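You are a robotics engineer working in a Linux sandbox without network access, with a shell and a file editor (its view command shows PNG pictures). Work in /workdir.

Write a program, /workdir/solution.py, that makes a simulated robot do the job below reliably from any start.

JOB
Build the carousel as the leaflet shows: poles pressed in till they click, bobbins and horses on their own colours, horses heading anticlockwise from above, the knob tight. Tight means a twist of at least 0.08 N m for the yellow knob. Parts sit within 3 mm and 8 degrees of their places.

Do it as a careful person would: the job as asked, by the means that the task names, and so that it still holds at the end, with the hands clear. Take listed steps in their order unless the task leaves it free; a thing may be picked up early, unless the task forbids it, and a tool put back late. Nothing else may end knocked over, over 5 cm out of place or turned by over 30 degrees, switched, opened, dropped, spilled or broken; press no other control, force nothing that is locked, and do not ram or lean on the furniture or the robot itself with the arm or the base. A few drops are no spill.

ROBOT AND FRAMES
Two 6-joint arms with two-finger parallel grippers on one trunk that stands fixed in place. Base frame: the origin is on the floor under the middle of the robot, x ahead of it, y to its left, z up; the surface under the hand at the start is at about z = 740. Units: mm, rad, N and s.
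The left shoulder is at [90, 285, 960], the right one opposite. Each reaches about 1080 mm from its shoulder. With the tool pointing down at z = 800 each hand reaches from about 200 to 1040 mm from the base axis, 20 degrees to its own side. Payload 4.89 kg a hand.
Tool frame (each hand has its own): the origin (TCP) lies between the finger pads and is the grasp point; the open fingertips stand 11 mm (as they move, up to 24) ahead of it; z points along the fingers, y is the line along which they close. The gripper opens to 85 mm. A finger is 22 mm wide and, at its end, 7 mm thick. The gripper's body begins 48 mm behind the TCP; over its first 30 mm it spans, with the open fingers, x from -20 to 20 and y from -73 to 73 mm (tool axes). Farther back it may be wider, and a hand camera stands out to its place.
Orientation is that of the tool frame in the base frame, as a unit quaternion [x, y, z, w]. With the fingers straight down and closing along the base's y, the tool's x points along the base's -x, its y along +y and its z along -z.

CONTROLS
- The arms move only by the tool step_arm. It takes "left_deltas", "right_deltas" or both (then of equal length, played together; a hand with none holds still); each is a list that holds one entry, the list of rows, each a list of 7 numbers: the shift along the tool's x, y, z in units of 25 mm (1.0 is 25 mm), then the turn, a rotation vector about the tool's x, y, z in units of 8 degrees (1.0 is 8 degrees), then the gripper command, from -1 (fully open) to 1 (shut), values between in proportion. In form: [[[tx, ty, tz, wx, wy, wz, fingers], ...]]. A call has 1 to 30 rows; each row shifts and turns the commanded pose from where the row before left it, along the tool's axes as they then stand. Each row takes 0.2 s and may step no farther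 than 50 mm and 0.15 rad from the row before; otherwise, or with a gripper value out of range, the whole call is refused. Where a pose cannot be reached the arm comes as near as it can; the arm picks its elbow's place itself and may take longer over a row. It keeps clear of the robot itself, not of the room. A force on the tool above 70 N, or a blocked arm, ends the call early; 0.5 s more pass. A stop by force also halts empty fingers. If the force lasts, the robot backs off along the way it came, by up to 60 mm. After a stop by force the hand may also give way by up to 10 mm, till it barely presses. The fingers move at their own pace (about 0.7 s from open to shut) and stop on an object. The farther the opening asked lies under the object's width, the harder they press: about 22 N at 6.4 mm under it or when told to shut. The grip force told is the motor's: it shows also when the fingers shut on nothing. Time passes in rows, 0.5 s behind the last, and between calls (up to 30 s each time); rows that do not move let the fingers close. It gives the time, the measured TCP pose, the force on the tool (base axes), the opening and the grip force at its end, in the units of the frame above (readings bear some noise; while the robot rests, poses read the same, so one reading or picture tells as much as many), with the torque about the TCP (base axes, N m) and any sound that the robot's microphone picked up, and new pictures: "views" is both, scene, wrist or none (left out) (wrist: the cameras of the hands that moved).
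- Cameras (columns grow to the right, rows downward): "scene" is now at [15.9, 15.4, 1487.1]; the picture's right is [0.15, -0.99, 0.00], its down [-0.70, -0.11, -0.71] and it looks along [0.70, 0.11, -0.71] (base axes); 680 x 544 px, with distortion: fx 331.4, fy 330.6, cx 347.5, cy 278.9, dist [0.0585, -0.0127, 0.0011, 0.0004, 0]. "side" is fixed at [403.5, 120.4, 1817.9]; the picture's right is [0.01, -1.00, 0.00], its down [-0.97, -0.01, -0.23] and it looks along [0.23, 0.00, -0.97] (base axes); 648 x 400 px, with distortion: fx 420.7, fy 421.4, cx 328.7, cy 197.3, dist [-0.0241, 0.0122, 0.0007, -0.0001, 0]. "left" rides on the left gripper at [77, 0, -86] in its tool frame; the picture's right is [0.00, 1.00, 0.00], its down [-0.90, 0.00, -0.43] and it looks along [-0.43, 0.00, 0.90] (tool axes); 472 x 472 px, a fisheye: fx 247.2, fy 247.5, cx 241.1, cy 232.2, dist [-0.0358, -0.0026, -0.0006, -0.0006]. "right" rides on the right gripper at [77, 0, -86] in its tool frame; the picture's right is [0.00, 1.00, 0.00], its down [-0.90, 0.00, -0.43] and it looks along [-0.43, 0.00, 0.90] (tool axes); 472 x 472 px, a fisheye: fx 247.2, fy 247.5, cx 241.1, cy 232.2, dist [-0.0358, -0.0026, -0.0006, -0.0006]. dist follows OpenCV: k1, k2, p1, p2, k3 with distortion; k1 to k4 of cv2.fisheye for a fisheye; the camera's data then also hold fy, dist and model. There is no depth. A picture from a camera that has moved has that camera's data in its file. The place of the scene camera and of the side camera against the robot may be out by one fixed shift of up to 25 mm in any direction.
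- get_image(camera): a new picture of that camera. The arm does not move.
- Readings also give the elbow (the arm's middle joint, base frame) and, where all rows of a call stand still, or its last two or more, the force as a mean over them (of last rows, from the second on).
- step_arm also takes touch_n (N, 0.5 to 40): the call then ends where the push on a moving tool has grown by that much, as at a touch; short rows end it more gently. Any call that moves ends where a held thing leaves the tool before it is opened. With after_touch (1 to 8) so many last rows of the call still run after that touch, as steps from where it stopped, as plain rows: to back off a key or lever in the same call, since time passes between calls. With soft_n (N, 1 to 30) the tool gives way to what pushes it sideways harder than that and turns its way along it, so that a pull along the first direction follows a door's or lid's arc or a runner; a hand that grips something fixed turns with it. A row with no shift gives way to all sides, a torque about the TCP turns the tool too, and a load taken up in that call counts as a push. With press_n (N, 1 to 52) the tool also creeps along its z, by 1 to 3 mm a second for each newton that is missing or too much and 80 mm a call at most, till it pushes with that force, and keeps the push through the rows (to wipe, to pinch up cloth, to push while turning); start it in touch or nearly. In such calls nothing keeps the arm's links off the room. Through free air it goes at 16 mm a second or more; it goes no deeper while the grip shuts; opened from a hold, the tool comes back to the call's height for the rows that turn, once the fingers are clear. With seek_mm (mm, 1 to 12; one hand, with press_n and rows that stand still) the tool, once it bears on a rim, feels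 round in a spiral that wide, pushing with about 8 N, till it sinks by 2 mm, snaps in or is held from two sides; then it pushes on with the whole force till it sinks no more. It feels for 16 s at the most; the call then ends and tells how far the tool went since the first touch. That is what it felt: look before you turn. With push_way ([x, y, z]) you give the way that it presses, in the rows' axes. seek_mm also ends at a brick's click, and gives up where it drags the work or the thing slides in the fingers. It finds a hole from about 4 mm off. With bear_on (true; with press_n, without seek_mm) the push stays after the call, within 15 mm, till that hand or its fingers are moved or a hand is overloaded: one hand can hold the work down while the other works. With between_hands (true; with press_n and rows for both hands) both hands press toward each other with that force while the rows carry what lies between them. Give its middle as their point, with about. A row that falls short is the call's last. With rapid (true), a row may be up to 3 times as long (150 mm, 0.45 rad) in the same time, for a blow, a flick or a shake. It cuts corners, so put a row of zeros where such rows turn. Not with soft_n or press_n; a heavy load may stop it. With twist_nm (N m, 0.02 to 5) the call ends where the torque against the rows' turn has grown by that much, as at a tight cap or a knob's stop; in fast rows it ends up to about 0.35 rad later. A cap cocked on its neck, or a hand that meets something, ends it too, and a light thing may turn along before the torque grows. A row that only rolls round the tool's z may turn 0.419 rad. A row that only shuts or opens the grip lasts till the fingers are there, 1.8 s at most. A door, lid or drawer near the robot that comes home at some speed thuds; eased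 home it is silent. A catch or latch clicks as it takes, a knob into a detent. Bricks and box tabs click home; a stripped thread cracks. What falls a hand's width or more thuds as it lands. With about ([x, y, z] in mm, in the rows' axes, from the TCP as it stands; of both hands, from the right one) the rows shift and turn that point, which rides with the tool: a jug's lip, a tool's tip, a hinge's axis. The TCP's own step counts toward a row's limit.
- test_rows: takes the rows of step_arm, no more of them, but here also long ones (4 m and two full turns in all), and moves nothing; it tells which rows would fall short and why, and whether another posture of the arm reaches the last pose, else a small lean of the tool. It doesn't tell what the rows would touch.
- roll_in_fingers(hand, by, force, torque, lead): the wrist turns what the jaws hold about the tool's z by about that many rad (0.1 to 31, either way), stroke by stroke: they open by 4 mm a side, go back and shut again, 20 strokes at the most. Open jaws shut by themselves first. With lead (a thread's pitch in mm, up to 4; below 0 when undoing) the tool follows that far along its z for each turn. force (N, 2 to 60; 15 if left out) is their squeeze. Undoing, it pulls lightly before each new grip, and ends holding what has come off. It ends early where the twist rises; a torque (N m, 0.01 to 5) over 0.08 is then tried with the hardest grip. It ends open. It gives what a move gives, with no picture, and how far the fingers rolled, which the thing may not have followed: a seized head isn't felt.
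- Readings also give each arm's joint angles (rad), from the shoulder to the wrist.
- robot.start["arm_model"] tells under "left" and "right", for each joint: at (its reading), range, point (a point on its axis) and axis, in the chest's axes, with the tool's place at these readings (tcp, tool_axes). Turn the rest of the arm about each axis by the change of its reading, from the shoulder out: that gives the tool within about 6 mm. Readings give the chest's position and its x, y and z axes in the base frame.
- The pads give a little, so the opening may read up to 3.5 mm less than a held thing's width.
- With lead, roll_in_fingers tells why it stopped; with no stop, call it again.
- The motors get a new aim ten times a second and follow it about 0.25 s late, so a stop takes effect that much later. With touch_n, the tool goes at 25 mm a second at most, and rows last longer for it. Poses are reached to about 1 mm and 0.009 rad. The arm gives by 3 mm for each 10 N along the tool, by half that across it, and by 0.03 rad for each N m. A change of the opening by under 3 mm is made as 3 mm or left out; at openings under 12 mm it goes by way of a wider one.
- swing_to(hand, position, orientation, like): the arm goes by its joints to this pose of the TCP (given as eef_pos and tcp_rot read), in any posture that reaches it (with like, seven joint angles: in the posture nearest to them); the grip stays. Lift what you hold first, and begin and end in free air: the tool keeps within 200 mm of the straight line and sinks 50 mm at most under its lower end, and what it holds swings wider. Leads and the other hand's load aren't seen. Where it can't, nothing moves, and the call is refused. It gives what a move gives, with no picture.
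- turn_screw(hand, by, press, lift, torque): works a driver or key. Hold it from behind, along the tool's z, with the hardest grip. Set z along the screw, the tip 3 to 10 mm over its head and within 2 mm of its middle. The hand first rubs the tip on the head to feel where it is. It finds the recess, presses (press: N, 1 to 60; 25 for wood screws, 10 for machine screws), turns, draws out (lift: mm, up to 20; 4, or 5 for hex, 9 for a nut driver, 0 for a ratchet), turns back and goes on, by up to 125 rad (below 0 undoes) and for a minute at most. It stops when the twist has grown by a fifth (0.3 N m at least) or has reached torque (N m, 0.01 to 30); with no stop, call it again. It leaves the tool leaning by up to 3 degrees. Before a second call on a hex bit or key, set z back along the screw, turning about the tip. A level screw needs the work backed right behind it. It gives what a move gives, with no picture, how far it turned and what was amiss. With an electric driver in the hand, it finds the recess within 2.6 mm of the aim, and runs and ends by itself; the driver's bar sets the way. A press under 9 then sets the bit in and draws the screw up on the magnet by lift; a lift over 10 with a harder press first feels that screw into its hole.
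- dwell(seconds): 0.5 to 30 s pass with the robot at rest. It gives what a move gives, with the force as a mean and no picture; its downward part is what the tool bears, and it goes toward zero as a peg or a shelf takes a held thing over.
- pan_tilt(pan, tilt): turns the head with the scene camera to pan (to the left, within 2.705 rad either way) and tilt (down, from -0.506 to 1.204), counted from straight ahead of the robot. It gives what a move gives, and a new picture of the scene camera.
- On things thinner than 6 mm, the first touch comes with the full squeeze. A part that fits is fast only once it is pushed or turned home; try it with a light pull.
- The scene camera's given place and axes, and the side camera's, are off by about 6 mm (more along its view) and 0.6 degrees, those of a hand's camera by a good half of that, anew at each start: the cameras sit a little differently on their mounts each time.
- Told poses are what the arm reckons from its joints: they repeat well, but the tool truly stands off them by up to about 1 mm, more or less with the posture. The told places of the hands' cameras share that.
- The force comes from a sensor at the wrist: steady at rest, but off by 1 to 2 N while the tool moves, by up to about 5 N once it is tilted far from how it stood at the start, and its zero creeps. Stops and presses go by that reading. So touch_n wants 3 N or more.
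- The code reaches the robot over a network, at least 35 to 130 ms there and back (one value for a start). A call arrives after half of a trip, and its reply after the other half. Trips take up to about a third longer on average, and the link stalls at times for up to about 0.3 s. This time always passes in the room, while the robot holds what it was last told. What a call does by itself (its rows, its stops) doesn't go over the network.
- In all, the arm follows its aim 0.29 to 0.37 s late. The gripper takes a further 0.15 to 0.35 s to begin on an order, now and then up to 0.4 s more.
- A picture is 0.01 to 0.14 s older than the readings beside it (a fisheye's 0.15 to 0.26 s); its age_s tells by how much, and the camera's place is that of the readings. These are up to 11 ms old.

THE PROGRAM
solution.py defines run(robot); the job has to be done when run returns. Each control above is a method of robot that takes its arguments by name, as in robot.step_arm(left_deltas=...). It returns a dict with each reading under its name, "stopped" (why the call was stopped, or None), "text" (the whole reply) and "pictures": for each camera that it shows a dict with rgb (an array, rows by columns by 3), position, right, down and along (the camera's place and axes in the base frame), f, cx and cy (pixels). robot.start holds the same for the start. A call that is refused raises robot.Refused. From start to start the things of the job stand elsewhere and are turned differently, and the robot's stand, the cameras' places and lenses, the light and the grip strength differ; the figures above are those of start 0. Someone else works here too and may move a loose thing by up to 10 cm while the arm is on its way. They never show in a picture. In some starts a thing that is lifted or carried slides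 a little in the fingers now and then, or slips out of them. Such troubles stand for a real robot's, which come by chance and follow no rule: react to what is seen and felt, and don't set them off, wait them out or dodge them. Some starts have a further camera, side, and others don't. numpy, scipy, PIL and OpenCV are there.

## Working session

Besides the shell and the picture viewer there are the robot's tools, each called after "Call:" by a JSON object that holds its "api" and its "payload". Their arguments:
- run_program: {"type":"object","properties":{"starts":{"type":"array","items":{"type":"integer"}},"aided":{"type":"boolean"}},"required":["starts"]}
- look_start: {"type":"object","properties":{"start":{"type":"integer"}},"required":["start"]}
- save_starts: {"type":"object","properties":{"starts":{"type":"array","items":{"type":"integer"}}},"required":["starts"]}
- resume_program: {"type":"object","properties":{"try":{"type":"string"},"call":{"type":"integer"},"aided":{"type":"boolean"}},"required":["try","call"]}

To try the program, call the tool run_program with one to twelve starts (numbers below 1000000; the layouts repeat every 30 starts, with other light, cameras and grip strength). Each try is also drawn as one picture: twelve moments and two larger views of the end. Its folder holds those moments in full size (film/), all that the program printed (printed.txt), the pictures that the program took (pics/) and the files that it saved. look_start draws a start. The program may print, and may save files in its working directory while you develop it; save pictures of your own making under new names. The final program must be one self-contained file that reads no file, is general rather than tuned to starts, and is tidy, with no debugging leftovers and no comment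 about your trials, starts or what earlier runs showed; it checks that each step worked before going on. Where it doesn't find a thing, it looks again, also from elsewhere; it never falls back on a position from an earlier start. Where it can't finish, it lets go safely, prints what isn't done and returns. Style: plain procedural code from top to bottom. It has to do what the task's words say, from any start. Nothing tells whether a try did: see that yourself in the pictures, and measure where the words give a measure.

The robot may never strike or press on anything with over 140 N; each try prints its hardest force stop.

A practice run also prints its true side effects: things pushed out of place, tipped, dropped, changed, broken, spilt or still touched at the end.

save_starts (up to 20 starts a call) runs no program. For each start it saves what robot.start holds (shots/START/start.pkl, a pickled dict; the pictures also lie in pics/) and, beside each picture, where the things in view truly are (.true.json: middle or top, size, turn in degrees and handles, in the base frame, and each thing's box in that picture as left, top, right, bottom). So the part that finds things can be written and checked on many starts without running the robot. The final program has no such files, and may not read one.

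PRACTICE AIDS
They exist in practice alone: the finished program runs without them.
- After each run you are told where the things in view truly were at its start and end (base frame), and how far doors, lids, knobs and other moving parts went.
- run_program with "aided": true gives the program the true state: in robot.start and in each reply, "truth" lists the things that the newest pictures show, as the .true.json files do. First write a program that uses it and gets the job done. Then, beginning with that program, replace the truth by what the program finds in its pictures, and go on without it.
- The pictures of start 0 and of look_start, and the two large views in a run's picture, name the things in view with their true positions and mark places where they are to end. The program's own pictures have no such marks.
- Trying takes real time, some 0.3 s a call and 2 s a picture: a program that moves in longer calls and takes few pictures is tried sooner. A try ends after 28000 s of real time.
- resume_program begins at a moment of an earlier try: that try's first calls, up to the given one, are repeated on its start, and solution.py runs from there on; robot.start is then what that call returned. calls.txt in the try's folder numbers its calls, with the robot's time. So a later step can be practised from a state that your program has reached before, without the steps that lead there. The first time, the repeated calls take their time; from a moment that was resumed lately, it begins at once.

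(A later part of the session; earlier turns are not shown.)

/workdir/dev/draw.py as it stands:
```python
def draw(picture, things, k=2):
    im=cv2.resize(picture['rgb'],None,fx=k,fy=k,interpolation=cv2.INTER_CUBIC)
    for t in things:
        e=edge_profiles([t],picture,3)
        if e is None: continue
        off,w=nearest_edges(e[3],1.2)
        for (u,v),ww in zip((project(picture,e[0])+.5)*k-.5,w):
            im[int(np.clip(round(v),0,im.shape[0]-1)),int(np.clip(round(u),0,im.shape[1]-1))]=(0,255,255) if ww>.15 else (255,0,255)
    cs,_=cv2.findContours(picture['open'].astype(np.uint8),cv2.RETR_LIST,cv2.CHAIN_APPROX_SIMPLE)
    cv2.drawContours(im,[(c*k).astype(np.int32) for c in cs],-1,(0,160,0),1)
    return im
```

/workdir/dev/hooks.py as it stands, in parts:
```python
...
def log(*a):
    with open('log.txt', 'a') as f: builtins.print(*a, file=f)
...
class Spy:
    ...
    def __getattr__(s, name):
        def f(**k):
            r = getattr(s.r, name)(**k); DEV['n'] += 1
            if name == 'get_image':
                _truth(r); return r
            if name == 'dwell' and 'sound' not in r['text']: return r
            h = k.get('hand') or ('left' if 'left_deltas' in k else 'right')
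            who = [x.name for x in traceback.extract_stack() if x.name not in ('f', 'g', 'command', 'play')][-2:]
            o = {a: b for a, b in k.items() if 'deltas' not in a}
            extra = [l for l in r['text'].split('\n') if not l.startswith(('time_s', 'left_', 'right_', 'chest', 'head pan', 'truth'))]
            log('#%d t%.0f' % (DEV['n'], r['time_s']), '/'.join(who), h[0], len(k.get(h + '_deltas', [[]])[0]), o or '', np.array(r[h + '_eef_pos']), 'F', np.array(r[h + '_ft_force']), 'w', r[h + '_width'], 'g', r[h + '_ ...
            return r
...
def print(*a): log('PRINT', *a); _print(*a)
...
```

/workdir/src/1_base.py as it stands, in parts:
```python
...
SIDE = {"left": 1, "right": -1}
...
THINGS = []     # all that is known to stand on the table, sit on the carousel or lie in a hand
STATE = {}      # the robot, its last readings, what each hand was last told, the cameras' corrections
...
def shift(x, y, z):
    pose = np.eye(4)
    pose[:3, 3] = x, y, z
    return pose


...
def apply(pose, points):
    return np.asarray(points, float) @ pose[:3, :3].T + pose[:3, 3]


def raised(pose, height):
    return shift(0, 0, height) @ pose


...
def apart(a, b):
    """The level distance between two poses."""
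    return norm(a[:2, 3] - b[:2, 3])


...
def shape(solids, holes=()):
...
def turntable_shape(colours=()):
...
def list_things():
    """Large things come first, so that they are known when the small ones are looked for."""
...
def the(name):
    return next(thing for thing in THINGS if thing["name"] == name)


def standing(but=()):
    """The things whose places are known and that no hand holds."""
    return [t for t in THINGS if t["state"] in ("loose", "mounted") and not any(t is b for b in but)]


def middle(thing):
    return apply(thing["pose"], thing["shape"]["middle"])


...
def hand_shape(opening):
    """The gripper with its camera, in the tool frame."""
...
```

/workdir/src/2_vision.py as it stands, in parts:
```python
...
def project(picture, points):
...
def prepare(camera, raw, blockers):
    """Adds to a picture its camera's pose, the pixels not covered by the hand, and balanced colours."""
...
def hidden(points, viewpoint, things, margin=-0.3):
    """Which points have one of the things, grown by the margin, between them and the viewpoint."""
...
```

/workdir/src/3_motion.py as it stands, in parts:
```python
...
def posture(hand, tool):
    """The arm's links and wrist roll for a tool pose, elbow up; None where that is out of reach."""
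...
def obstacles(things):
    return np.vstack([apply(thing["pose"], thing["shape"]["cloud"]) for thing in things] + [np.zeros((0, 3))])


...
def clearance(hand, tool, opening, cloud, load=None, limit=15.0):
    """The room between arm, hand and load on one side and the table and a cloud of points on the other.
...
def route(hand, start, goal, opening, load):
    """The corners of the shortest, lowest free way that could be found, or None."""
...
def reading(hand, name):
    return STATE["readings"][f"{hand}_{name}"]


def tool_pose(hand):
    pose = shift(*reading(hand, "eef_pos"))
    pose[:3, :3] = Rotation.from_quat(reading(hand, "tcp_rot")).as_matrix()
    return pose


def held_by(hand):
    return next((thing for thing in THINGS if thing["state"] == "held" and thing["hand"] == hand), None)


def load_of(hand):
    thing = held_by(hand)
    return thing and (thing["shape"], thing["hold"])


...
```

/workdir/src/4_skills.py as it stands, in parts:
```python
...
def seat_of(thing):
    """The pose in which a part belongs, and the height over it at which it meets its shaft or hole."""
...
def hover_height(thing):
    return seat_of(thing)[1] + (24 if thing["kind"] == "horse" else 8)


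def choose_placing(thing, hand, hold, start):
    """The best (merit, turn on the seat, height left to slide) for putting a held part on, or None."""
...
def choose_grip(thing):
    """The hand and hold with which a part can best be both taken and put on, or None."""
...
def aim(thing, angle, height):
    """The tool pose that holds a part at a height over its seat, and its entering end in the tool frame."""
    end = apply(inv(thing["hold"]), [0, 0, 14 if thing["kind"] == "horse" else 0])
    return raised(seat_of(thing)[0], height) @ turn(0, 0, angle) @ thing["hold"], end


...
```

View /workdir/runs/010_start3/film.png

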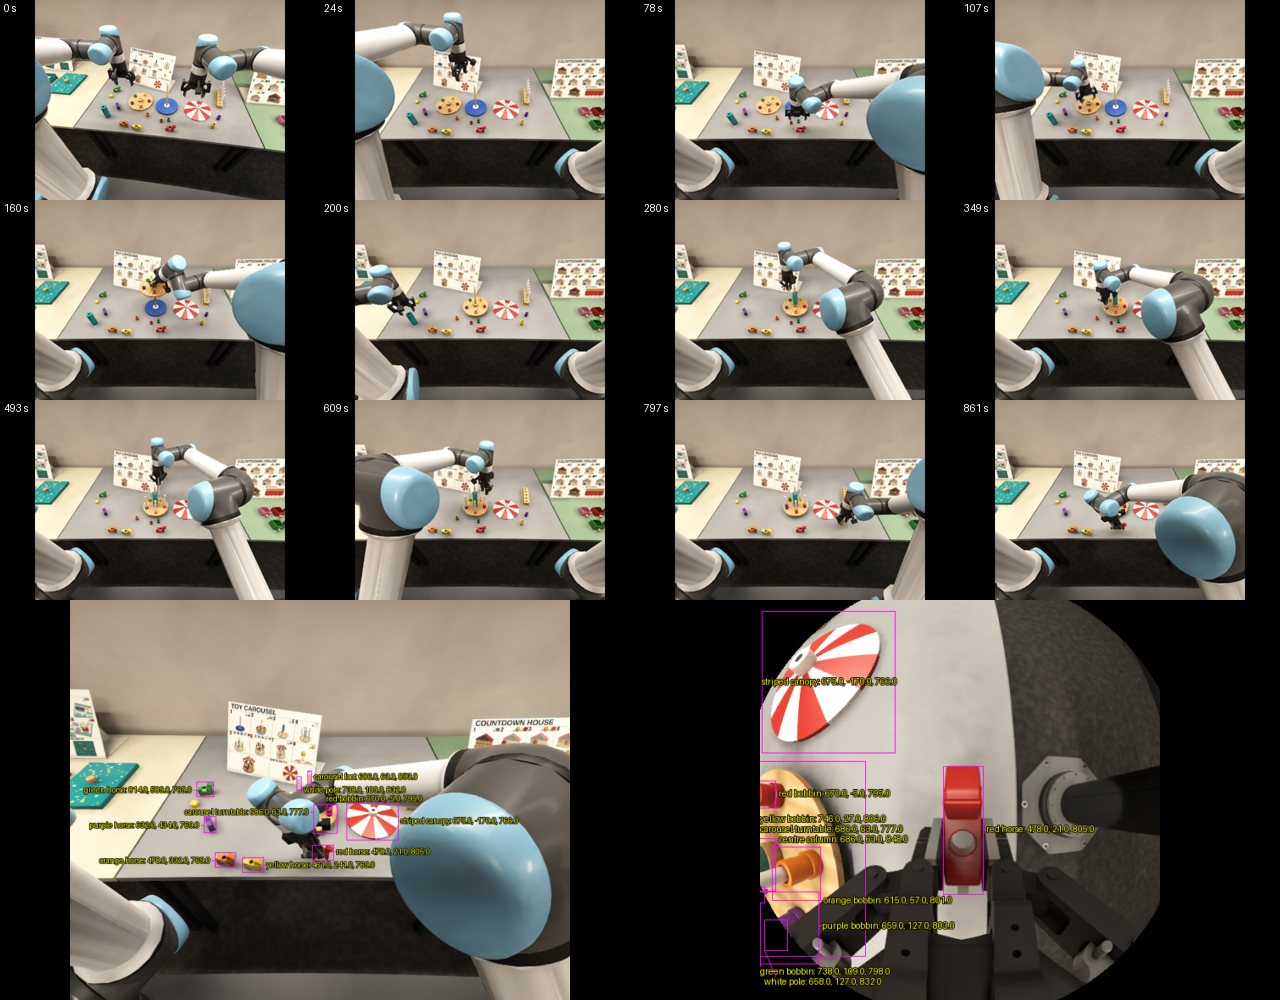

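```bash
cd /workdir && sed -i "s/if not l.startswith(('time_s', 'left_', 'right_', 'chest', 'head pan', 'truth'))\]/if not l.startswith(('time_s', 'left_', 'right_', 'chest', 'head pan', 'truth')) and 'joints allow' not in l]\n            extra = [l.replace(': the force on the tool changed by as much as was asked', ' TOUCH').replace(\"; the commanded pose now lies on the row's line, as far along as the tool got\", '') for l in extra]/" dev/hooks.py
cat > lg.sh <<'E'
#!/bin/bash
# lg.sh run from to
sed -n "$2,$3p" /workdir/runs/$1*/log.txt | sed -e 's/\(left\|right\) joints allow[^]]*\]//' -e 's/: the force on the tool changed.*got/ TOUCH/' | grep -v "travel/move" | cut -c1-${W:-260}
E
chmod +x lg.sh; ./lg.sh 010 141 340 | grep -v "pick/\|settle\|fit rack\|fit foot\|go_and_look"
```

```text
#145 t302 release/set_fingers r 2  [738.5 109.7 875.6] F [-1.2  0.7 -0.2] w 20.8 g 0.1 
#146 t303 release/lower r 10 {'touch_n': 12} [738.2 109.9 875.2] F [-1.3  0.4  0.7] w 20.8 g 0.0  | stopped in row 3 (right hand) TOUCH
   fit turntable mounted 2 pics [148] share 0.92 moved [-0.1 -0.  -0. ] [ 0. -0.  0.] at [685.5  64.4 759.2] lean 0.1 TRUE-err [-0.5  1.3  0.2] tilt 0
   fit pole mounted 1 pics [148] share 0.86 moved [-0.1 -0.1 -0.8] [-0.2  0.2  0.3] at [738.1 110.  762.4] lean 0.4 TRUE-err [-0.4  1.1 -8.6] tilt 0
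===== pole call 148 real 213
   grip pole ('right', 'tilt 0', array([ -0. ,   0. , 118.4]), 'roll 5') dt 0.2
   fit pole loose 1 pics [152] share 1.00 moved [-0.  -0.1 -0. ] [-0.1  0.1  0. ] at [ 774.2 -342.9  742.8] lean 0.2 TRUE-err [ 0.4  0.1 -1.2] tilt 0
   fit pole loose 1 pics [152, 155] share 0.98 moved [-0.1  0.1 -0. ] [ 0.1  0.  -0. ] at [ 774.  -342.8  742.7] lean 0.1 TRUE-err [ 0.3  0.1 -1.3] tilt 0
   fit pole held 1 pics [164] share 0.63 moved [-0.2  1.1  1.1] [ 0.7 -0.4 -0. ] at [695.5 199.1 803.5] lean 0.6 TRUE-err [-0.5  0.5 -0.5] tilt 0
   fit turntable mounted 2 pics [164] share 0.86 moved [ 0.1  0.  -0. ] [0.1 0.1 0. ] at [685.3  64.3 759.1] lean 0.3 TRUE-err [-0.7  1.2  0.1] tilt 0
   fit pole held 1 pics [167] share 0.80 moved [-0.2  0.1  0.2] [-0.1 -0.2  0. ] at [658.4 128.6 793.8] lean 0.1 TRUE-err [-0.5  0.7 -0.2] tilt 1
   fit turntable mounted 2 pics [164, 167] share 0.85 moved [ 0. -0.  0.] [0.1 0.  0.1] at [685.4  64.3 759.2] lean 0.3 TRUE-err [-0.6  1.3  0.2] tilt 0
#169 t342 mount/lower r 10 {'touch_n': 3.5} [659.3 128.6 897.2] F [-0.9  0.   0.1] w 12.0 g 22.3 
#170 t344 mount/lower r 11 {'touch_n': 4} [658.4 128.8 889.9] F [-0.9  0.   2. ] w 12.0 g 22.6  | stopped in row 8 (right hand) TOUCH
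#172 t349 install/mount r 15 {'press_n': 28} [658.9 129.3 844.9] F [-1.6  0.4 12.8] w 12.0 g 23.0  | heard: snap
#173 t350 mount/lower r 1 {'touch_n': 5.0} [659.1 129.3 844.9] F [-2.8  0.7 13.6] w 12.0 g 22.7 
#174 t352 release/set_fingers r 2  [659.1 129.5 845.2] F [-1.5  0.3  2.7] w 20.8 g 0.0 
#175 t355 release/lower r 16 {'touch_n': 12} [658.  127.6 912.8] F [-1.3  0.5 -1. ] w 20.8 g 0.0 
   fit turntable mounted 3 pics [177] share 0.83 moved [-0.  -0.1  0. ] [0.1 0.  0.1] at [685.5  63.9 759.3] lean 0.2 TRUE-err [-0.5  0.9  0.3] tilt 0
   fit pole mounted 1 pics [177] share 0.67 moved [-0.1 -0.1  0. ] [ 0.1 -0.1 -0.1] at [658.2 128.4 763.6] lean 0.1 TRUE-err [-0.7  1.3 -7.4] tilt 0
===== pole call 177 real 251
   grip pole ('right', 'tilt 0', array([ -0. ,   0. , 118.4]), 'roll 5') dt 0.2
   fit pole loose 1 pics [181] share 0.98 moved [-0.  0. -0.] [-0.   0.1 -0. ] at [ 811.2 -348.7  743.1] lean 0.1 
   fit pole loose 1 pics [181, 184] share 0.96 moved [-0.  0.  0.] [ 0.  -0.1  0. ] at [ 811.6 -348.8  743. ] lean 0.1 
   fit pole held 1 pics [194] share 0.87 moved [0.1 1.1 0.5] [ 0.5 -0.7  0. ] at [712.  126.1 803.2] lean 0.9 
   fit turntable mounted 3 pics [194] share 0.87 moved [-0.   0.  -0.1] [-0. -0. -0.] at [685.4  64.1 759.1] lean 0.2 TRUE-err [-0.5  1.   0.1] tilt 0
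   fit pole held 1 pics [197] share 1.00 moved [ 0.2 -0.3 -0. ] [-0.2  0.2  0. ] at [615.1  57.1 793.2] lean 0.5 
   fit turntable mounted 3 pics [194, 197] share 0.85 moved [ 0.   0.  -0.1] [-0.  -0.1 -0. ] at [685.5  64.  759.3] lean 0.1 TRUE-err [-0.5  1.   0.3] tilt 0
#203 t401 mount/lower r 10 {'touch_n': 3.5} [615.7  57.1 897.9] F [-0.8  0.2  0.2] w 12.0 g 22.8 
#204 t403 mount/lower r 12 {'touch_n': 4} [616.   57.2 889.5] F [-0.6  0.3  1.2] w 12.0 g 22.4  | stopped in row 10 (right hand) TOUCH
#206 t408 install/mount r 15 {'press_n': 28} [615.5  57.6 849.3] F [-0.8  0.8 13.1] w 12.0 g 23.4  | heard: snap
#207 t409 mount/lower r 1 {'touch_n': 5.0} [615.5  57.5 849. ] F [-0.7  1.1 12. ] w 12.0 g 22.8 
#208 t411 release/set_fingers r 2  [615.5  57.5 849. ] F [-1.   0.2 -0.1] w 19.6 g 0.1 
#209 t415 release/lower r 15 {'touch_n': 12} [615.2  57.4 914.6] F [-0.9  0.1 -0.8] w 19.6 g 0.1 
   fit turntable mounted 4 pics [211] share 0.80 moved [-0.  0.  0.] [ 0.  0. -0.] at [686.   64.3 759.4] lean 0.2 TRUE-err [-0.9  1.2  0.4] tilt 0
   fit pole mounted 1 pics [211] share 0.86 moved [-0.3 -0.3 -4.1] [ 0.  -0.3 -0.1] at [616.3  58.2 759.4] lean 0.3 
===== pole call 211 real 292
   grip pole ('right', 'tilt 0', array([ -0. ,   0. , 118.4]), 'roll 4') dt 0.2
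   fit pole loose 1 pics [215] share 0.99 moved [ 0. -0. -0.] [-0.   0.1  0. ] at [ 848.8 -354.9  743.2] lean 0.1 
   fit pole loose 1 pics [215, 218] share 0.93 moved [-0.1  0.   0. ] [-0.   0.1 -0. ] at [ 848.5 -355.   743.3] lean 0.2 
   fit pole held 1 pics [227] share 0.86 moved [ 0.8  1.  -0.2] [ 0.4 -0.8  0. ] at [743.2  33.  834. ] lean 0.8 
   fit turntable mounted 4 pics [227] share 0.81 moved [ 0.1 -0.   0.1] [-0.1  0.   0. ] at [686.2  64.3 759.7] lean 0.1 TRUE-err [-0.7  1.3  0.7] tilt 0
   fit pole held 1 pics [230] share 0.99 moved [ 0.4 -0.1 -0.5] [-0.2  0.1  0. ] at [670.4  -2.9 793.1] lean 0.3 
   fit turntable mounted 4 pics [227, 230] share 0.81 moved [-0.  -0.   0.1] [-0.   0.1  0.1] at [686.3  64.2 759.9] lean 0.2 TRUE-err [-0.7  1.2  0.9] tilt 0
#236 t455 mount/lower r 10 {'touch_n': 3.5} [670.   -4.2 899.2] F [-0.9  0.1 -0.1] w 12.0 g 22.7 
#237 t457 mount/lower r 11 {'touch_n': 4} [669.8  -3.9 890.4] F [-0.6 -0.1  1.6] w 12.0 g 22.7  | stopped in row 10 (right hand) TOUCH
#239 t462 install/mount r 15 {'press_n': 28} [670.5  -4.4 846.9] F [ 0.1 -0.8 12. ] w 12.0 g 22.9  | heard: snap
#240 t463 mount/lower r 1 {'touch_n': 5.0} [670.5  -4.4 846.9] F [-0.1 -1.  11.9] w 12.0 g 22.6 
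#241 t466 release/set_fingers r 2  [670.2  -4.2 847.7] F [-1.2  0.1 -0.4] w 20.8 g 0.1 
#242 t470 release/lower r 16 {'touch_n': 12} [669.7  -4.2 918.2] F [-0.8  0.4 -0.9] w 20.8 g 0.0 
   fit turntable mounted 5 pics [244] share 0.82 moved [-0.  0. -0.] [-0.  0. -0.] at [686.1  64.6 759.8] lean 0.2 TRUE-err [0.2 0.6 0.8] tilt 0
   fit pole mounted 1 pics [244] share 0.96 moved [0.3 0.2 3.8] [-0.4  0.8  0.3] at [669.9  -3.8 767.7] lean 0.9 
===== pole call 244 real 331
   grip pole ('right', 'tilt 0', array([ -0. ,   0. , 118.4]), 'roll 4') dt 0.2
   fit pole loose 1 pics [248] share 0.96 moved [-0.   0.1 -0. ] [ 0.  -0.3  0. ] at [ 886.9 -361.   743.1] lean 0.3 
   fit pole loose 1 pics [248, 251] share 0.96 moved [ 0.1 -0.   0. ] [-0.1 -0.2 -0. ] at [ 887.2 -361.2  743.1] lean 0.4 
   fit pole held 1 pics [259] share 1.00 moved [ 0.4  1.  -0.1] [ 0.1 -0.  -0. ] at [782.1  41.7 801.5] lean 0.4 
   fit turntable mounted 5 pics [259] share 0.78 moved [-0. -0.  0.] [ 0.1 -0.1 -0. ] at [685.9  64.9 759.5] lean 0.1 TRUE-err [-0.1  0.8  0.5] tilt 0
   fit pole held 1 pics [262] share 0.92 moved [-1.8 -0.8 -0.3] [-0.4  1.6  0. ] at [742.8  27.2 793.6] lean 1.8 
   fit turntable mounted 5 pics [259, 262] share 0.78 moved [-0. -0. -0.] [-0.  -0.1  0. ] at [686.   64.8 759.6] lean 0.1 TRUE-err [-0.   0.8  0.6] tilt 0
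#267 t506 mount/lower r 10 {'touch_n': 3.5} [745.5  28.2 898.3] F [-1.3  0.5 -0.1] w 12.0 g 22.5 
#268 t508 mount/lower r 11 {'touch_n': 4} [746.3  28.4 889.7] F [-1.1  0.4  1.6] w 12.0 g 23.0  | stopped in row 9 (right hand) TOUCH
#270 t513 install/mount r 15 {'press_n': 28} [747.7  28.9 847.7] F [-1.   0.8 13. ] w 12.0 g 22.4  | heard: snap
#271 t514 mount/lower r 1 {'touch_n': 5.0} [747.6  28.9 847.7] F [-1.   1.  13.1] w 12.0 g 22.5 
#272 t516 release/set_fingers r 2  [747.5  28.9 848.1] F [-0.9  0.5  0.2] w 19.6 g 0.0 
#273 t520 release/lower r 15 {'touch_n': 12} [746.8  28.3 915.9] F [-1.2  0.5 -0.7] w 19.6 g 0.0 
   fit turntable mounted 6 pics [275] share 0.82 moved [-0.1 -0.  -0. ] [-0.  -0.1 -0.1] at [685.7  64.7 759.7] lean 0.1 TRUE-err [-0.3  0.6  0.7] tilt 0
   fit pole mounted 1 pics [275] share 0.80 moved [-0.1 -0.1 -0.6] [ 0.1 -0.1  0.4] at [746.2  29.6 763. ] lean 0.1 
===== red bobbin call 275 real 369
   grip red bobbin ('left', 'tilt 0', array([-0. ,  0. , 30.6]), 'roll 17') dt 2.0
   fit red bobbin loose 1 pics [280] share 1.00 moved [ 0.2  1.  -0.2] [-0.  0. -0.] at [540.6  86.7 739.8] lean 0.0 TRUE-err [-1.4 -1.3 -0.2] tilt 0
   fit red bobbin loose 1 pics [280, 283] share 0.90 moved [ 0.2  0.  -0.3] [ 0. -0.  0.] at [540.8  86.7 739.5] lean 0.0 TRUE-err [-1.2 -1.3 -0.5] tilt 0
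   fit red bobbin held 1 pics [293] share 0.82 moved [ 0.9 -2.6 -1.9] [-1.4 -1.7  0. ] at [720.2 -67.1 905.6] lean 2.3 TRUE-err [ 0.9 -2.8 -2.4] tilt 0
   fit turntable mounted 6 pics [293] share 0.82 moved [ 0.  -0.  -0.1] [-0.1 -0.  -0. ] at [686.2  61.9 759. ] lean 0.0 TRUE-err [-0.8 -1.1 -0. ] tilt 0
   fit red bobbin held 1 pics [296] share 0.83 moved [-0.1 -0.4 -0.5] [-0. -0.  0.] at [670.   -5.4 896.5] lean 0.2 TRUE-err [ 1.  -3.5 -3.5] tilt 2
   fit turntable mounted 6 pics [293, 296] share 0.76 moved [-0.  0.  0.] [-0.1 -0.  -0. ] at [686.   61.9 758.9] lean 0.0 TRUE-err [-1.  -1.1 -0.1] tilt 0
#302 t568 mount/lower l 23 {'touch_n': 3.5} [669.2  -3.7 922.3] F [ 0.  -0.4  0.4] w 22.0 g 22.5  | stopped in row 7 (left hand) TOUCH
#304 t570 mount/lower l 2 {'touch_n': 12} [669.2  -3.6 926.1] F [ 0.3  0.  -0.1] w 22.0 g 22.6 
   fit red bobbin held 1 pics [306] share 0.85 moved [0.  0.2 0.3] [-0.5 -0.4  0. ] at [669.7  -5.5 893.3] lean 0.6 TRUE-err [ 0.6 -3.4 -2.7] tilt 2
   fit turntable mounted 6 pics [306] share 0.73 moved [ 0.  -0.   0.1] [0. 0. 0.] at [686.1  61.9 759. ] lean 0.1 TRUE-err [-0.9 -1.2 -0. ] tilt 0
#312 t579 mount/lower l 23 {'touch_n': 3.5} [668.9  -4.7 921.8] F [ 0.  -0.2  0.6] w 22.0 g 22.4  | stopped in row 7 (left hand) TOUCH
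#314 t582 mount/lower l 2 {'touch_n': 12} [668.8  -4.6 926.7] F [-0.3 -0.1  0.3] w 22.0 g 22.5 
   fit red bobbin held 1 pics [316] share 0.87 moved [-0.2  0.  -0.3] [0.2 0.1 0. ] at [668.9  -6.1 893.4] lean 0.4 TRUE-err [ 1.  -3.1 -3.6] tilt 2
   fit turntable mounted 6 pics [316] share 0.72 moved [-0. -0.  0.] [0. 0. 0.] at [685.8  61.8 758.8] lean 0.1 TRUE-err [-1.2 -1.2 -0.2] tilt 0
#322 t591 mount/lower l 23 {'touch_n': 3.5} [669.1  -3.9 921.8] F [-0.3 -0.1  0.6] w 21.6 g 22.8  | stopped in row 7 (left hand) TOUCH
#324 t593 mount/lower l 2 {'touch_n': 12} [669.1  -3.8 926.7] F [-0.1  0.1 -0.3] w 21.6 g 22.8 
#325 t597 mount/lower l 17 {'touch_n': 8} [667.8  -3.8 845.1] F [-0.2 -0.9  0.8] w 21.6 g 22.7 
#326 t599 release/set_fingers l 2  [667.8  -3.8 845.1] F [-0.2 -0.1  0.7] w 29.6 g 0.0 
#327 t604 release/lower l 19 {'touch_n': 12} [668.4  -3.7 939.8] F [ 0.3 -0.7  0.5] w 30.0 g 0.1 
   fit turntable mounted 7 pics [329] share 0.69 moved [-0.   0.1  0. ] [-0. -0. -0.] at [685.9  62.5 759.1] lean 0.2 TRUE-err [-1.1 -1.5  0.1] tilt 0
   fit red bobbin mounted 1 pics [329] share 0.68 moved [-0.1  0.1 -1.6] [ 0.  -0.5 -0.8] at [667.2  -4.3 787.1] lean 0.6 TRUE-err [-0.9 -1.4  2.1] tilt 0
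===== green bobbin call 329 real 436
```

```bash
cd /workdir && ./lg.sh 010 340 492 | grep -v "pick/\|settle\|fit rack\|fit foot\|go_and_look\|release" | cut -c1-200
```

```text
===== green bobbin call 329 real 436
   grip green bobbin ('left', 'tilt 0', array([-0. ,  0. , 36.1]), 'roll -15') dt 2.1
   fit green bobbin loose 1 pics [333] share 1.00 moved [ 0.2  0.9 -0.4] [-0.  0. -0.] at [551.4  36.4 739.6] lean 0.0 TRUE-err [-0.6 -1.6 -0.7] tilt 0
   fit green bobbin loose 1 pics [333, 336] share 0.79 moved [0.2 0.2 0.7] [-0. -0.  0.] at [551.6  36.6 740.3] lean 0.0 TRUE-err [-0.4 -1.4  0. ] tilt 0
   fit green bobbin held 1 pics [347] share 0.78 moved [ 1.4 -1.  -1.8] [-0.8 -0.5  0. ] at [819.  101.4 900.6] lean 1.0 TRUE-err [ 0.9 -1.4 -2.7] tilt 1
   fit turntable mounted 7 pics [347] share 0.72 moved [ 0. -0.  0.] [ 0.  0. -0.] at [685.9  62.3 759.2] lean 0.2 TRUE-err [-1.1 -1.7  0.2] tilt 0
   fit green bobbin held 1 pics [350] share 0.77 moved [ 0.1 -0.1  0. ] [-0.7 -0.5  0. ] at [741.9 105.5 892.4] lean 0.9 TRUE-err [ 1.8 -1.3 -2.9] tilt 1
   fit turntable mounted 7 pics [347, 350] share 0.76 moved [ 0.   0.  -0.1] [-0.1  0.   0. ] at [686.   62.3 759.1] lean 0.2 TRUE-err [-1.  -1.8  0.1] tilt 0
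#356 t651 mount/lower l 23 {'touch_n': 3.5} [740.4 106.4 907.2] F [0.4 0.6 1.1] w 21.6 g 22.1 
#357 t655 mount/lower l 14 {'touch_n': 8} [741.2 107.3 844.4] F [0.1 0.5 6.9] w 21.6 g 22.7 
   fit turntable mounted 8 pics [361] share 0.76 moved [-0.   0.  -0.1] [-0.1  0.  -0. ] at [685.4  62.3 759.1] lean 0.1 TRUE-err [-0.6 -1.7  0.1] tilt 0
   fit green bobbin mounted 1 pics [361] share 0.79 moved [ 0.3  0.4 -0.3] [0.2 0.1 0.5] at [740.6 106.8 783.9] lean 0.2 TRUE-err [-0.4 -2.2 -1.3] tilt 0
===== orange bobbin call 361 real 485
   grip orange bobbin ('right', 'tilt 0', array([-0. , -0. , 41.6]), 'roll -7') dt 1.9
   search orange bobbin 0.74 [578. 194. 740.] lean 0 TRUE-err [0.  2.  0.5] tilt 0 dt 0.0
   fit orange bobbin loose 1 pics [366] share 1.00 moved [-0.2 -0.7 -1.5] [-0. -0.  0.] at [577.8 193.3 738.5] lean 0.0 TRUE-err [-0.2  1.3 -1. ] tilt 0
   fit orange bobbin loose 1 pics [366, 369] share 0.89 moved [ 0.2 -0.   1.1] [ 0. -0.  0.] at [578.  193.3 739.6] lean 0.0 TRUE-err [0.  1.3 0.1] tilt 0
   fit orange bobbin held 1 pics [378] share 0.86 moved [ 0.8  1.5 -1. ] [ 1.1 -0.9 -0. ] at [672.1 112.5 928.1] lean 1.1 TRUE-err [ 0.9  2.3 -1.4] tilt 0
   fit turntable mounted 8 pics [378] share 0.75 moved [0.  0.1 0.1] [ 0.  -0.1 -0. ] at [685.7  65.2 759.2] lean 0.1 TRUE-err [-0.3  1.1  0.2] tilt 0
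   fit orange bobbin held 1 pics [381] share 0.92 moved [ 0.1  0.  -0.7] [ 0.   0.1 -0. ] at [615.7  62.1 888.3] lean 0.4 TRUE-err [ 0.6  2.  -2.2] tilt 1
   fit turntable mounted 8 pics [378, 381] share 0.73 moved [-0.  -0.1  0.2] [ 0.1 -0.   0.1] at [685.7  65.  759.6] lean 0.3 TRUE-err [-0.4  0.9 -0.4] tilt 0
#387 t712 mount/lower r 23 {'touch_n': 3.5} [614.4  59.8 909.2] F [0.8 0.9 0.8] w 21.2 g 22.2 
#388 t716 mount/lower r 15 {'touch_n': 8} [614.9  59.4 844.9] F [0.4 1.1 1.8] w 21.2 g 22.6  | stopped in row 15 (right hand) TOUCH
   fit turntable mounted 9 pics [393] share 0.76 moved [-0.1  0.  -0. ] [0.  0.1 0. ] at [685.5  64.9 759.7] lean 0.3 TRUE-err [-0.5  0.8  0.7] tilt 0
   fit orange bobbin mounted 1 pics [393] share 0.67 moved [-0.2  0.6  3.7] [0.2 0.2 0.5] at [614.5  59.8 785.3] lean 0.4 TRUE-err [-1.4  0.7 -0.2] tilt 0
===== purple bobbin call 393 real 539
   grip purple bobbin ('right', 'tilt 0', array([-0. ,  0. , 47.1]), 'roll -6') dt 1.2
   search purple bobbin 0.71 [ 612. -308.  740.] lean 0 TRUE-err [0.  1.  0.2] tilt 0 dt 0.0
   fit purple bobbin loose 1 pics [397] share 0.94 moved [-0.3  0.3  2.1] [ 0. -0.  0.] at [ 611.7 -307.7  742.1] lean 0.0 TRUE-err [-0.3  1.3  2.4] tilt 0
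PRINT the purple bobbin has been moved
   grip purple bobbin ('right', 'tilt 0', array([-0. ,  0. , 47.1]), 'roll 0') dt 1.4
   fit purple bobbin loose 1 pics [400] share 0.94 moved [0.1 0.1 0.9] [ 0. -0.  0.] at [ 611.8 -307.6  743. ] lean 0.0 TRUE-err [-0.2  1.4  3.3] tilt 0
   fit purple bobbin loose 1 pics [400, 403] share 0.66 moved [-0.4 -0.1 -3.6] [ 0. -0.  0.] at [ 611.4 -307.7  739.4] lean 0.0 TRUE-err [-0.6  1.3 -0.4] tilt 0
   fit purple bobbin held 1 pics [411] share 0.82 moved [ 0.   2.8 -1.7] [ 1.2  0.1 -0. ] at [672.1 167.7 901.2] lean 1.0 TRUE-err [-0.   2.3 -1.5] tilt 0
   fit turntable mounted 9 pics [411] share 0.73 moved [ 0.   0.1 -0. ] [-0. -0. -0.] at [685.4  65.1 759.2] lean 0.3 TRUE-err [-0.6  1.   0.2] tilt 0
   fit purple bobbin held 1 pics [414] share 0.87 moved [ 0.8  0.5 -0.5] [-0.   0.4 -0. ] at [659.4 129.9 892.7] lean 0.4 TRUE-err [ 0.5  2.8 -3. ] tilt 1
   fit turntable mounted 9 pics [411, 414] share 0.74 moved [-0.   0.  -0.1] [-0.  -0.  -0.1] at [685.7  65.1 759. ] lean 0.3 TRUE-err [-0.3  1.  -0. ] tilt 0
#420 t768 mount/lower r 23 {'touch_n': 3.5} [657.1 125.7 916.7] F [-1.1  2.   0.7] w 20.8 g 22.4 
#421 t772 mount/lower r 16 {'touch_n': 8} [656.9 126.9 845.8] F [-0.9  0.6  1.7] w 20.8 g 22.3  | stopped in row 16 (right hand) TOUCH
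   fit turntable mounted 10 pics [426] share 0.74 moved [-0.  -0.2 -0. ] [0.  0.  0.1] at [685.6  63.6 758.9] lean 0.2 TRUE-err [-0.4  0.6 -0.1] tilt 0
   fit purple bobbin mounted 1 pics [426] share 0.77 moved [ 0.6  0.2 -0.7] [-0.1  0.4 -0.5] at [657.2 127.5 784.5] lean 0.5 TRUE-err [-0.6  0.6 -0.3] tilt 0
===== yellow bobbin call 426 real 596
   grip yellow bobbin ('right', 'tilt 0', array([-0. ,  0. , 52.6]), 'roll 7') dt 1.2
   search yellow bobbin 0.60 [ 534. -260.  740.] lean 0 TRUE-err [-1.  0.  0.] tilt 0 dt 0.0
   fit yellow bobbin loose 1 pics [430] share 1.00 moved [ 0.8  0.5 -1.5] [-0. -0. -0.] at [ 534.8 -259.5  738.5] lean 0.0 TRUE-err [-0.2  0.5 -1.5] tilt 0
   fit yellow bobbin loose 1 pics [430, 433] share 0.93 moved [ 0.2 -0.1  1. ] [-0. -0. -0.] at [ 534.9 -259.6  739.5] lean 0.0 TRUE-err [-0.1  0.4 -0.5] tilt 0
   fit yellow bobbin held 1 pics [446] share 0.93 moved [ 1.4  1.7 -1.2] [ 0.4 -0.4 -0. ] at [783.5  42.8 900.5] lean 0.4 TRUE-err [ 0.4  1.7 -1.5] tilt 1
   fit turntable mounted 10 pics [446] share 0.71 moved [ 0.  -0.   0.1] [-0. -0.  0.] at [685.6  64.  759.4] lean 0.1 TRUE-err [-0.4  1.   0.4] tilt 0
   fit yellow bobbin held 1 pics [449] share 0.95 moved [-0.2  0.2 -0.3] [-0.1  0.3 -0. ] at [746.9  29.2 892.4] lean 0.1 TRUE-err [ 0.9  1.2 -1.6] tilt 1
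   fit turntable mounted 10 pics [446, 449] share 0.73 moved [-0.  -0.   0.1] [-0. -0. -0.] at [685.4  63.9 759.6] lean 0.1 TRUE-err [-0.6  0.8  0.6] tilt 0
#455 t829 mount/lower r 23 {'touch_n': 3.5} [745.3  28.2 922.8] F [-1.1  0.5 -0.1] w 21.2 g 23.0 
#456 t833 mount/lower r 17 {'touch_n': 8} [745.2  27.8 846. ] F [-0.8  0.2  2. ] w 21.2 g 23.1  | stopped in row 17 (right hand) TOUCH
   fit turntable mounted 11 pics [461] share 0.71 moved [-0.1 -0.  -0. ] [ 0. -0. -0.] at [685.   63.9 759.7] lean 0.1 TRUE-err [-1.   0.9  0.7] tilt 0
   fit yellow bobbin mounted 1 pics [461] share 0.70 moved [-0.2  0.   0.7] [-0.5 -0.7  0.7] at [744.6  27.5 785.7] lean 0.8 TRUE-err [-1.6  0.7  0.7] tilt 0
===== red horse call 461 real 656
   grip red horse ('right', 'tilt 28', array([-6.7,  0. , 42.6]), 'roll -44') dt 0.4
   fit red horse loose 1 pics [465] share 0.80 moved [-0.1  2.1 -0.2] [ 0.  -0.  -0.3] at [478.7  23.6 739.8] lean 0.0 TRUE-err [-0.3  0.1 -0.2] tilt 0 yaw 0.4
   fit red horse loose 1 pics [465, 468] share 0.76 moved [0.  0.1 0.3] [ 0.  -0.  -0.1] at [478.7  23.7 740.1] lean 0.0 TRUE-err [-0.3  0.2  0.1] tilt 0 yaw 0.3
END real 669 cpu 72
```

```bash
cd /workdir && cat > off.py <<'E'
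"""offline helpers: load(run,n) restores the program's state at a picture"""
import pickle,glob,sys
src=''.join(open(f).read() for f in sorted(glob.glob('/workdir/src/[1-9]_*.py')))
exec(src); exec(open('/workdir/dev/draw.py').read())
np.set_printoptions(precision=2,suppress=True,linewidth=200)
list_things()
BASE=[dict(t) for t in THINGS]
_tt={}
def rundir(run): return glob.glob('/workdir/runs/%s*'%run)[0]
def load(run,n,keep=False):
    d=pickle.load(open(rundir(run)+'/snap/%d.pkl'%n,'rb'))
    if not keep:
        for t,b,l in zip(THINGS,BASE,d['things']):
            t.clear(); t.update(b); t.update(l)
            if 'sockets' in t:
                k=tuple(t['sockets'])
                if k not in _tt: _tt[k]=turntable_shape(k)
                t['shape']=_tt[k]
        STATE.update(d['state'])
    STATE['readings']=d['readings']
    h=d['camera']; bl=[]
    if h in SIDE:
        bl=[{"shape": hand_shape(round(reading(h, "width"))), "pose": tool_pose(h)}]
        if held_by(h): bl.append(dict(held_by(h)))
    p=prepare(h,d['raw'],bl); p['truth']=d['truth']; p['id']=n
    return p
def zoom(p,things,centre,half=60,k=5,raw=False):
    u,v=project(p,np.array(centre,float)).astype(int)
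    im=cv2.resize(p['rgb'],None,fx=k,fy=k,interpolation=cv2.INTER_CUBIC) if raw else draw(p,things,k)
    im=cv2.copyMakeBorder(im,half*k,half*k,half*k,half*k,cv2.BORDER_CONSTANT)
    u=np.clip(u,0,p['rgb'].shape[1]);v=np.clip(v,0,p['rgb'].shape[0])
    return im[v*k:(v+2*half)*k,u*k:(u+2*half)*k]
def show(ims,cols,name='/workdir/v.png'):
    ims=ims+[np.zeros_like(ims[0])]*(-len(ims)%cols)
    cv2.imwrite(name,np.vstack([np.hstack(ims[i:i+cols]) for i in range(0,len(ims),cols)])[...,::-1])
E
cat > t2.py <<'E'
from off import *
ims=[]
for n in (283,293,296):
    p=load('010',n); t=the('red bobbin')
    ims.append(zoom(p,[t],middle(t),45,5))
for n in (283,293,296):
    p=load('010',n); t=the('red bobbin')
    ims.append(zoom(p,[t],middle(t),45,5,True))
show(ims,3)
E
python3 t2.py
```

```text
(no output)
```

View /workdir/v.png

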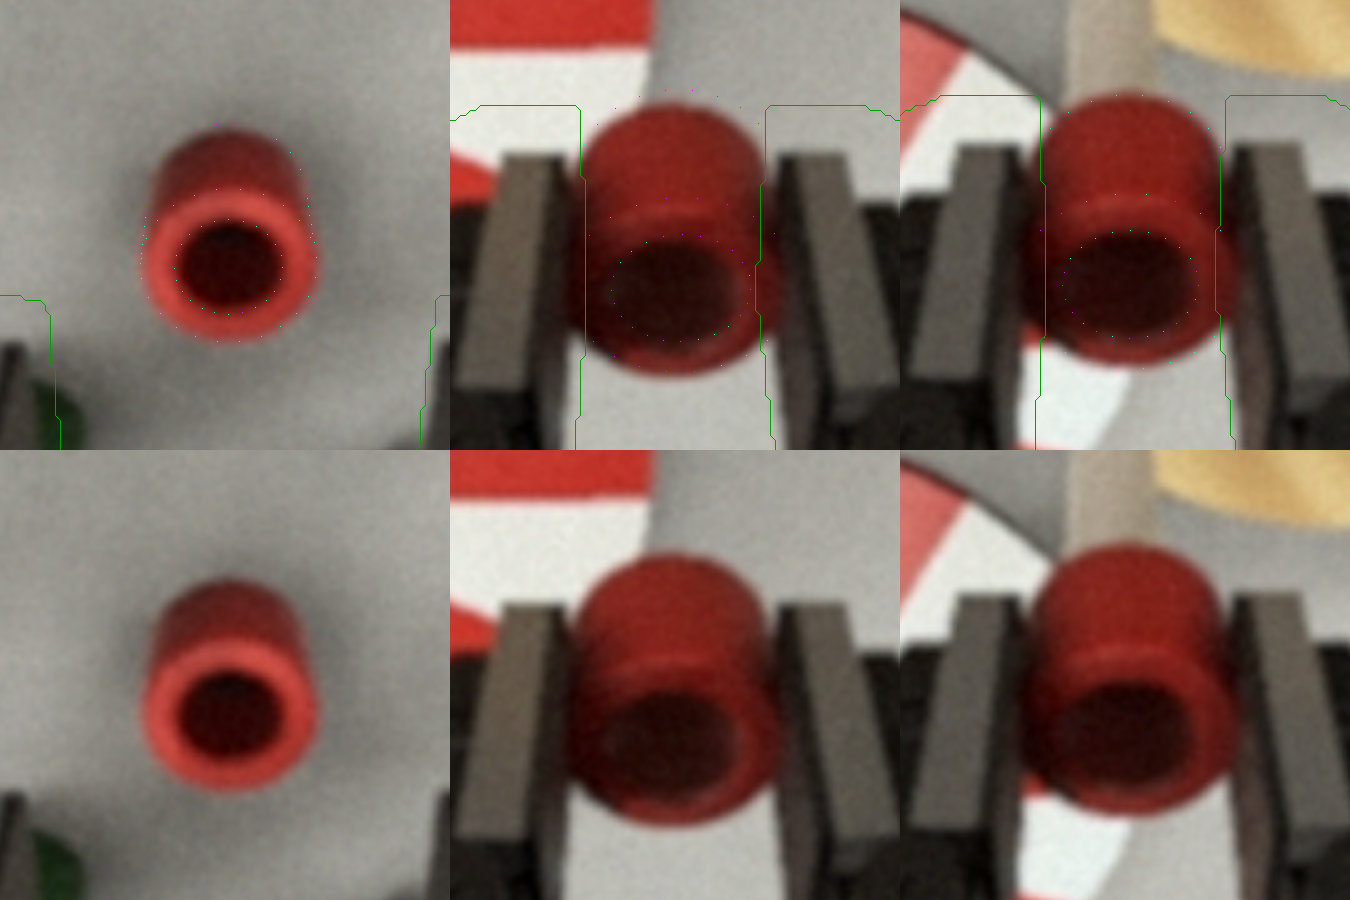

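```bash
cd /workdir && cat > t2.py <<'E'
from off import *
import off,time
p=load('010',468); t=the('red horse')
hand,hold=choose_grip(t)
tool=raised(t['pose']@hold,35)
STATE['readings']=dict(STATE['readings'],right_eef_pos=tool[:3,3],right_tcp_rot=Rotation.from_matrix(tool[:3,:3]).as_quat(),right_width=20.)
t.update(state='held',hand=hand,hold=hold,pose=tool@inv(hold))
print(choose_placing(t,hand,hold,tool))
goal=aim(t,0,hover_height(t)+10)[0]
cloud=obstacles(standing())
print(tool,goal,posture(hand,tool),posture(hand,goal),clearance(hand,tool,20,cloud,load_of(hand)),clearance(hand,goal,20,cloud,load_of(hand)),sep='\n')
for h in range(0,300,30): print(h,clearance(hand,raised(tool,h),20,cloud,load_of(hand)))
t0=time.time();print(route(hand,tool,goal,20,load_of(hand)),time.time()-t0)
E
python3 t2.py
```

```text
(np.float64(9.18235651592843), 0, 0)
[[ -0.01  -1.    -0.01 478.79]
 [ -0.88   0.01  -0.47  30.23]
 [  0.47  -0.    -0.88 817.35]
 [  0.     0.     0.     1.  ]]
[[  0.86  -0.23   0.46 663.41]
 [ -0.2   -0.97  -0.11  -2.32]
 [  0.47   0.    -0.88 965.97]
 [  0.     0.     0.     1.  ]]
{'roll': np.float64(-43.46963755430912), 'stretch': np.float64(605.3974364258296), 'links': [(array([479.82, 122.71, 991.29]), array([ 480.22,  157.92, 1057.52])), (array([ 480.06,  143.84, 1031.03]), array([ 389.7 ,   61.54, 1075.32])), (array([ 410.55,   80.53, 1065.1 ]), array([ 516.27,  -35.54, 1065.1 ])), (array([ 496.07,  -13.36, 1065.1 ]), array([ 261.45, -236.52, 1286.16]))]}
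{'roll': np.float64(-140.15336427174597), 'stretch': np.float64(585.4193688012566), 'links': [(array([ 573.32,   18.59, 1139.91]), array([ 539.02,   26.56, 1206.13])), (array([ 552.74,   23.37, 1179.64]), array([ 448.06,  -37.84, 1132.79])), (array([ 472.22,  -23.72, 1143.6 ]), array([ 551.47, -159.24, 1143.6 ])), (array([ 536.33, -133.35, 1143.6 ]), array([ 241.78, -313.7 , 1329.16]))]}
15.0
15.0
0 15.0
30 15.0
60 15.0
90 15.0
120 15.0
150 15.0
180 15.0
210 15.0
240 15.0
270 15.0
[array([[   0.86,   -0.23,    0.46,  663.41],
       [  -0.2 ,   -0.97,   -0.11,   -2.32],
       [   0.47,    0.  ,   -0.88, 1000.97],
       [   0.  ,    0.  ,    0.  ,    1.  ]]), array([[  0.86,  -0.23,   0.46, 663.41],
       [ -0.2 ,  -0.97,  -0.11,  -2.32],
       [  0.47,   0.  ,  -0.88, 965.97],
       [  0.  ,   0.  ,   0.  ,   1.  ]])] 0.05283403396606445
```

```bash
cd /workdir && cat >> t2.py <<'E'
seat,entry=seat_of(t); target=apply(seat,[0,0,entry]); load=load_of(hand)
distance = apart(goal @ shift(77, 0, -86), shift(*target)); ahead = -goal[:3, 0] * [1, 1, 0] / norm(goal[:2, 0])
for share in (0,.5,1,1.5):
    view=shift(*ahead*distance*share)@goal
    print(share,clearance(hand,view,20,cloud,load),hidden(np.array([target]), apply(view, [77, 0, -86]), [{"shape": load[0], "pose": view @ inv(load[1])}], 3), route(hand,tool,view,20,load) is not None)
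E
python3 t2.py | tail -4; tail -12 runs/010_start3/log.txt | cut -c1-200
```

```text
0 15.0 [ True] True
0.5 15.0 [ True] True
1 15.0 [ True] True
1.5 15.0 [ True] True
===== red horse call 461 real 656
   grip red horse ('right', 'tilt 28', array([-6.7,  0. , 42.6]), 'roll -44') dt 0.4
#462 t845 pick/set_fingers r 2  [744.8  28.1 955.9] F [-1.1  0.4 -1.1] w 40.4 g 0.0 right joints allow a turn about the tool's z of: [2.967, -2.967]
#463 t850 go_and_look/move r 19  [478.5  47.1 842.5] F [-1.4  1.4 -1. ] w 40.4 g 0.0 right joints allow a turn about the tool's z of: [3.665, -2.269]
   fit red horse loose 1 pics [465] share 0.80 moved [-0.1  2.1 -0.2] [ 0.  -0.  -0.3] at [478.7  23.6 739.8] lean 0.0 TRUE-err [-0.3  0.1 -0.2] tilt 0 yaw 0.4
#466 t852 travel/move r 3  [479.5  30.  822.1] F [-1.3  2.  -0.5] w 40.4 g 0.1 right joints allow a turn about the tool's z of: [3.665, -2.269]
   fit red horse loose 1 pics [465, 468] share 0.76 moved [0.  0.1 0.3] [ 0.  -0.  -0.1] at [478.7  23.7 740.1] lean 0.0 TRUE-err [-0.3  0.2  0.1] tilt 0 yaw 0.3
#469 t855 pick/settle r 4  [478.8  30.1 808.1] F [-1.9  2.1 -0.5] w 40.4 g 0.0 right joints allow a turn about the tool's z of: [3.665, -2.269]
#470 t857 pick/lower r 6 {'touch_n': 6} [478.6  30.5 782.3] F [-1.3  1.6 -0.5] w 40.4 g 0.1 right joints allow a turn about the tool's z of: [3.665, -2.269]
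#471 t858 pick/set_fingers r 2  [478.7  30.5 782.5] F [-1.4  1.8 -0.3] w 20.0 g 22.7 right joints allow a turn about the tool's z of: [3.665, -2.269]
#473 t861 pick/lower r 7 {'touch_n': 25} [478.6  30.3 817.3] F [-2.   1.6 -1.7] w 20.0 g 22.8 right joints allow a turn about the tool's z of: [3.665, -2.269]
END real 669 cpu 72
```

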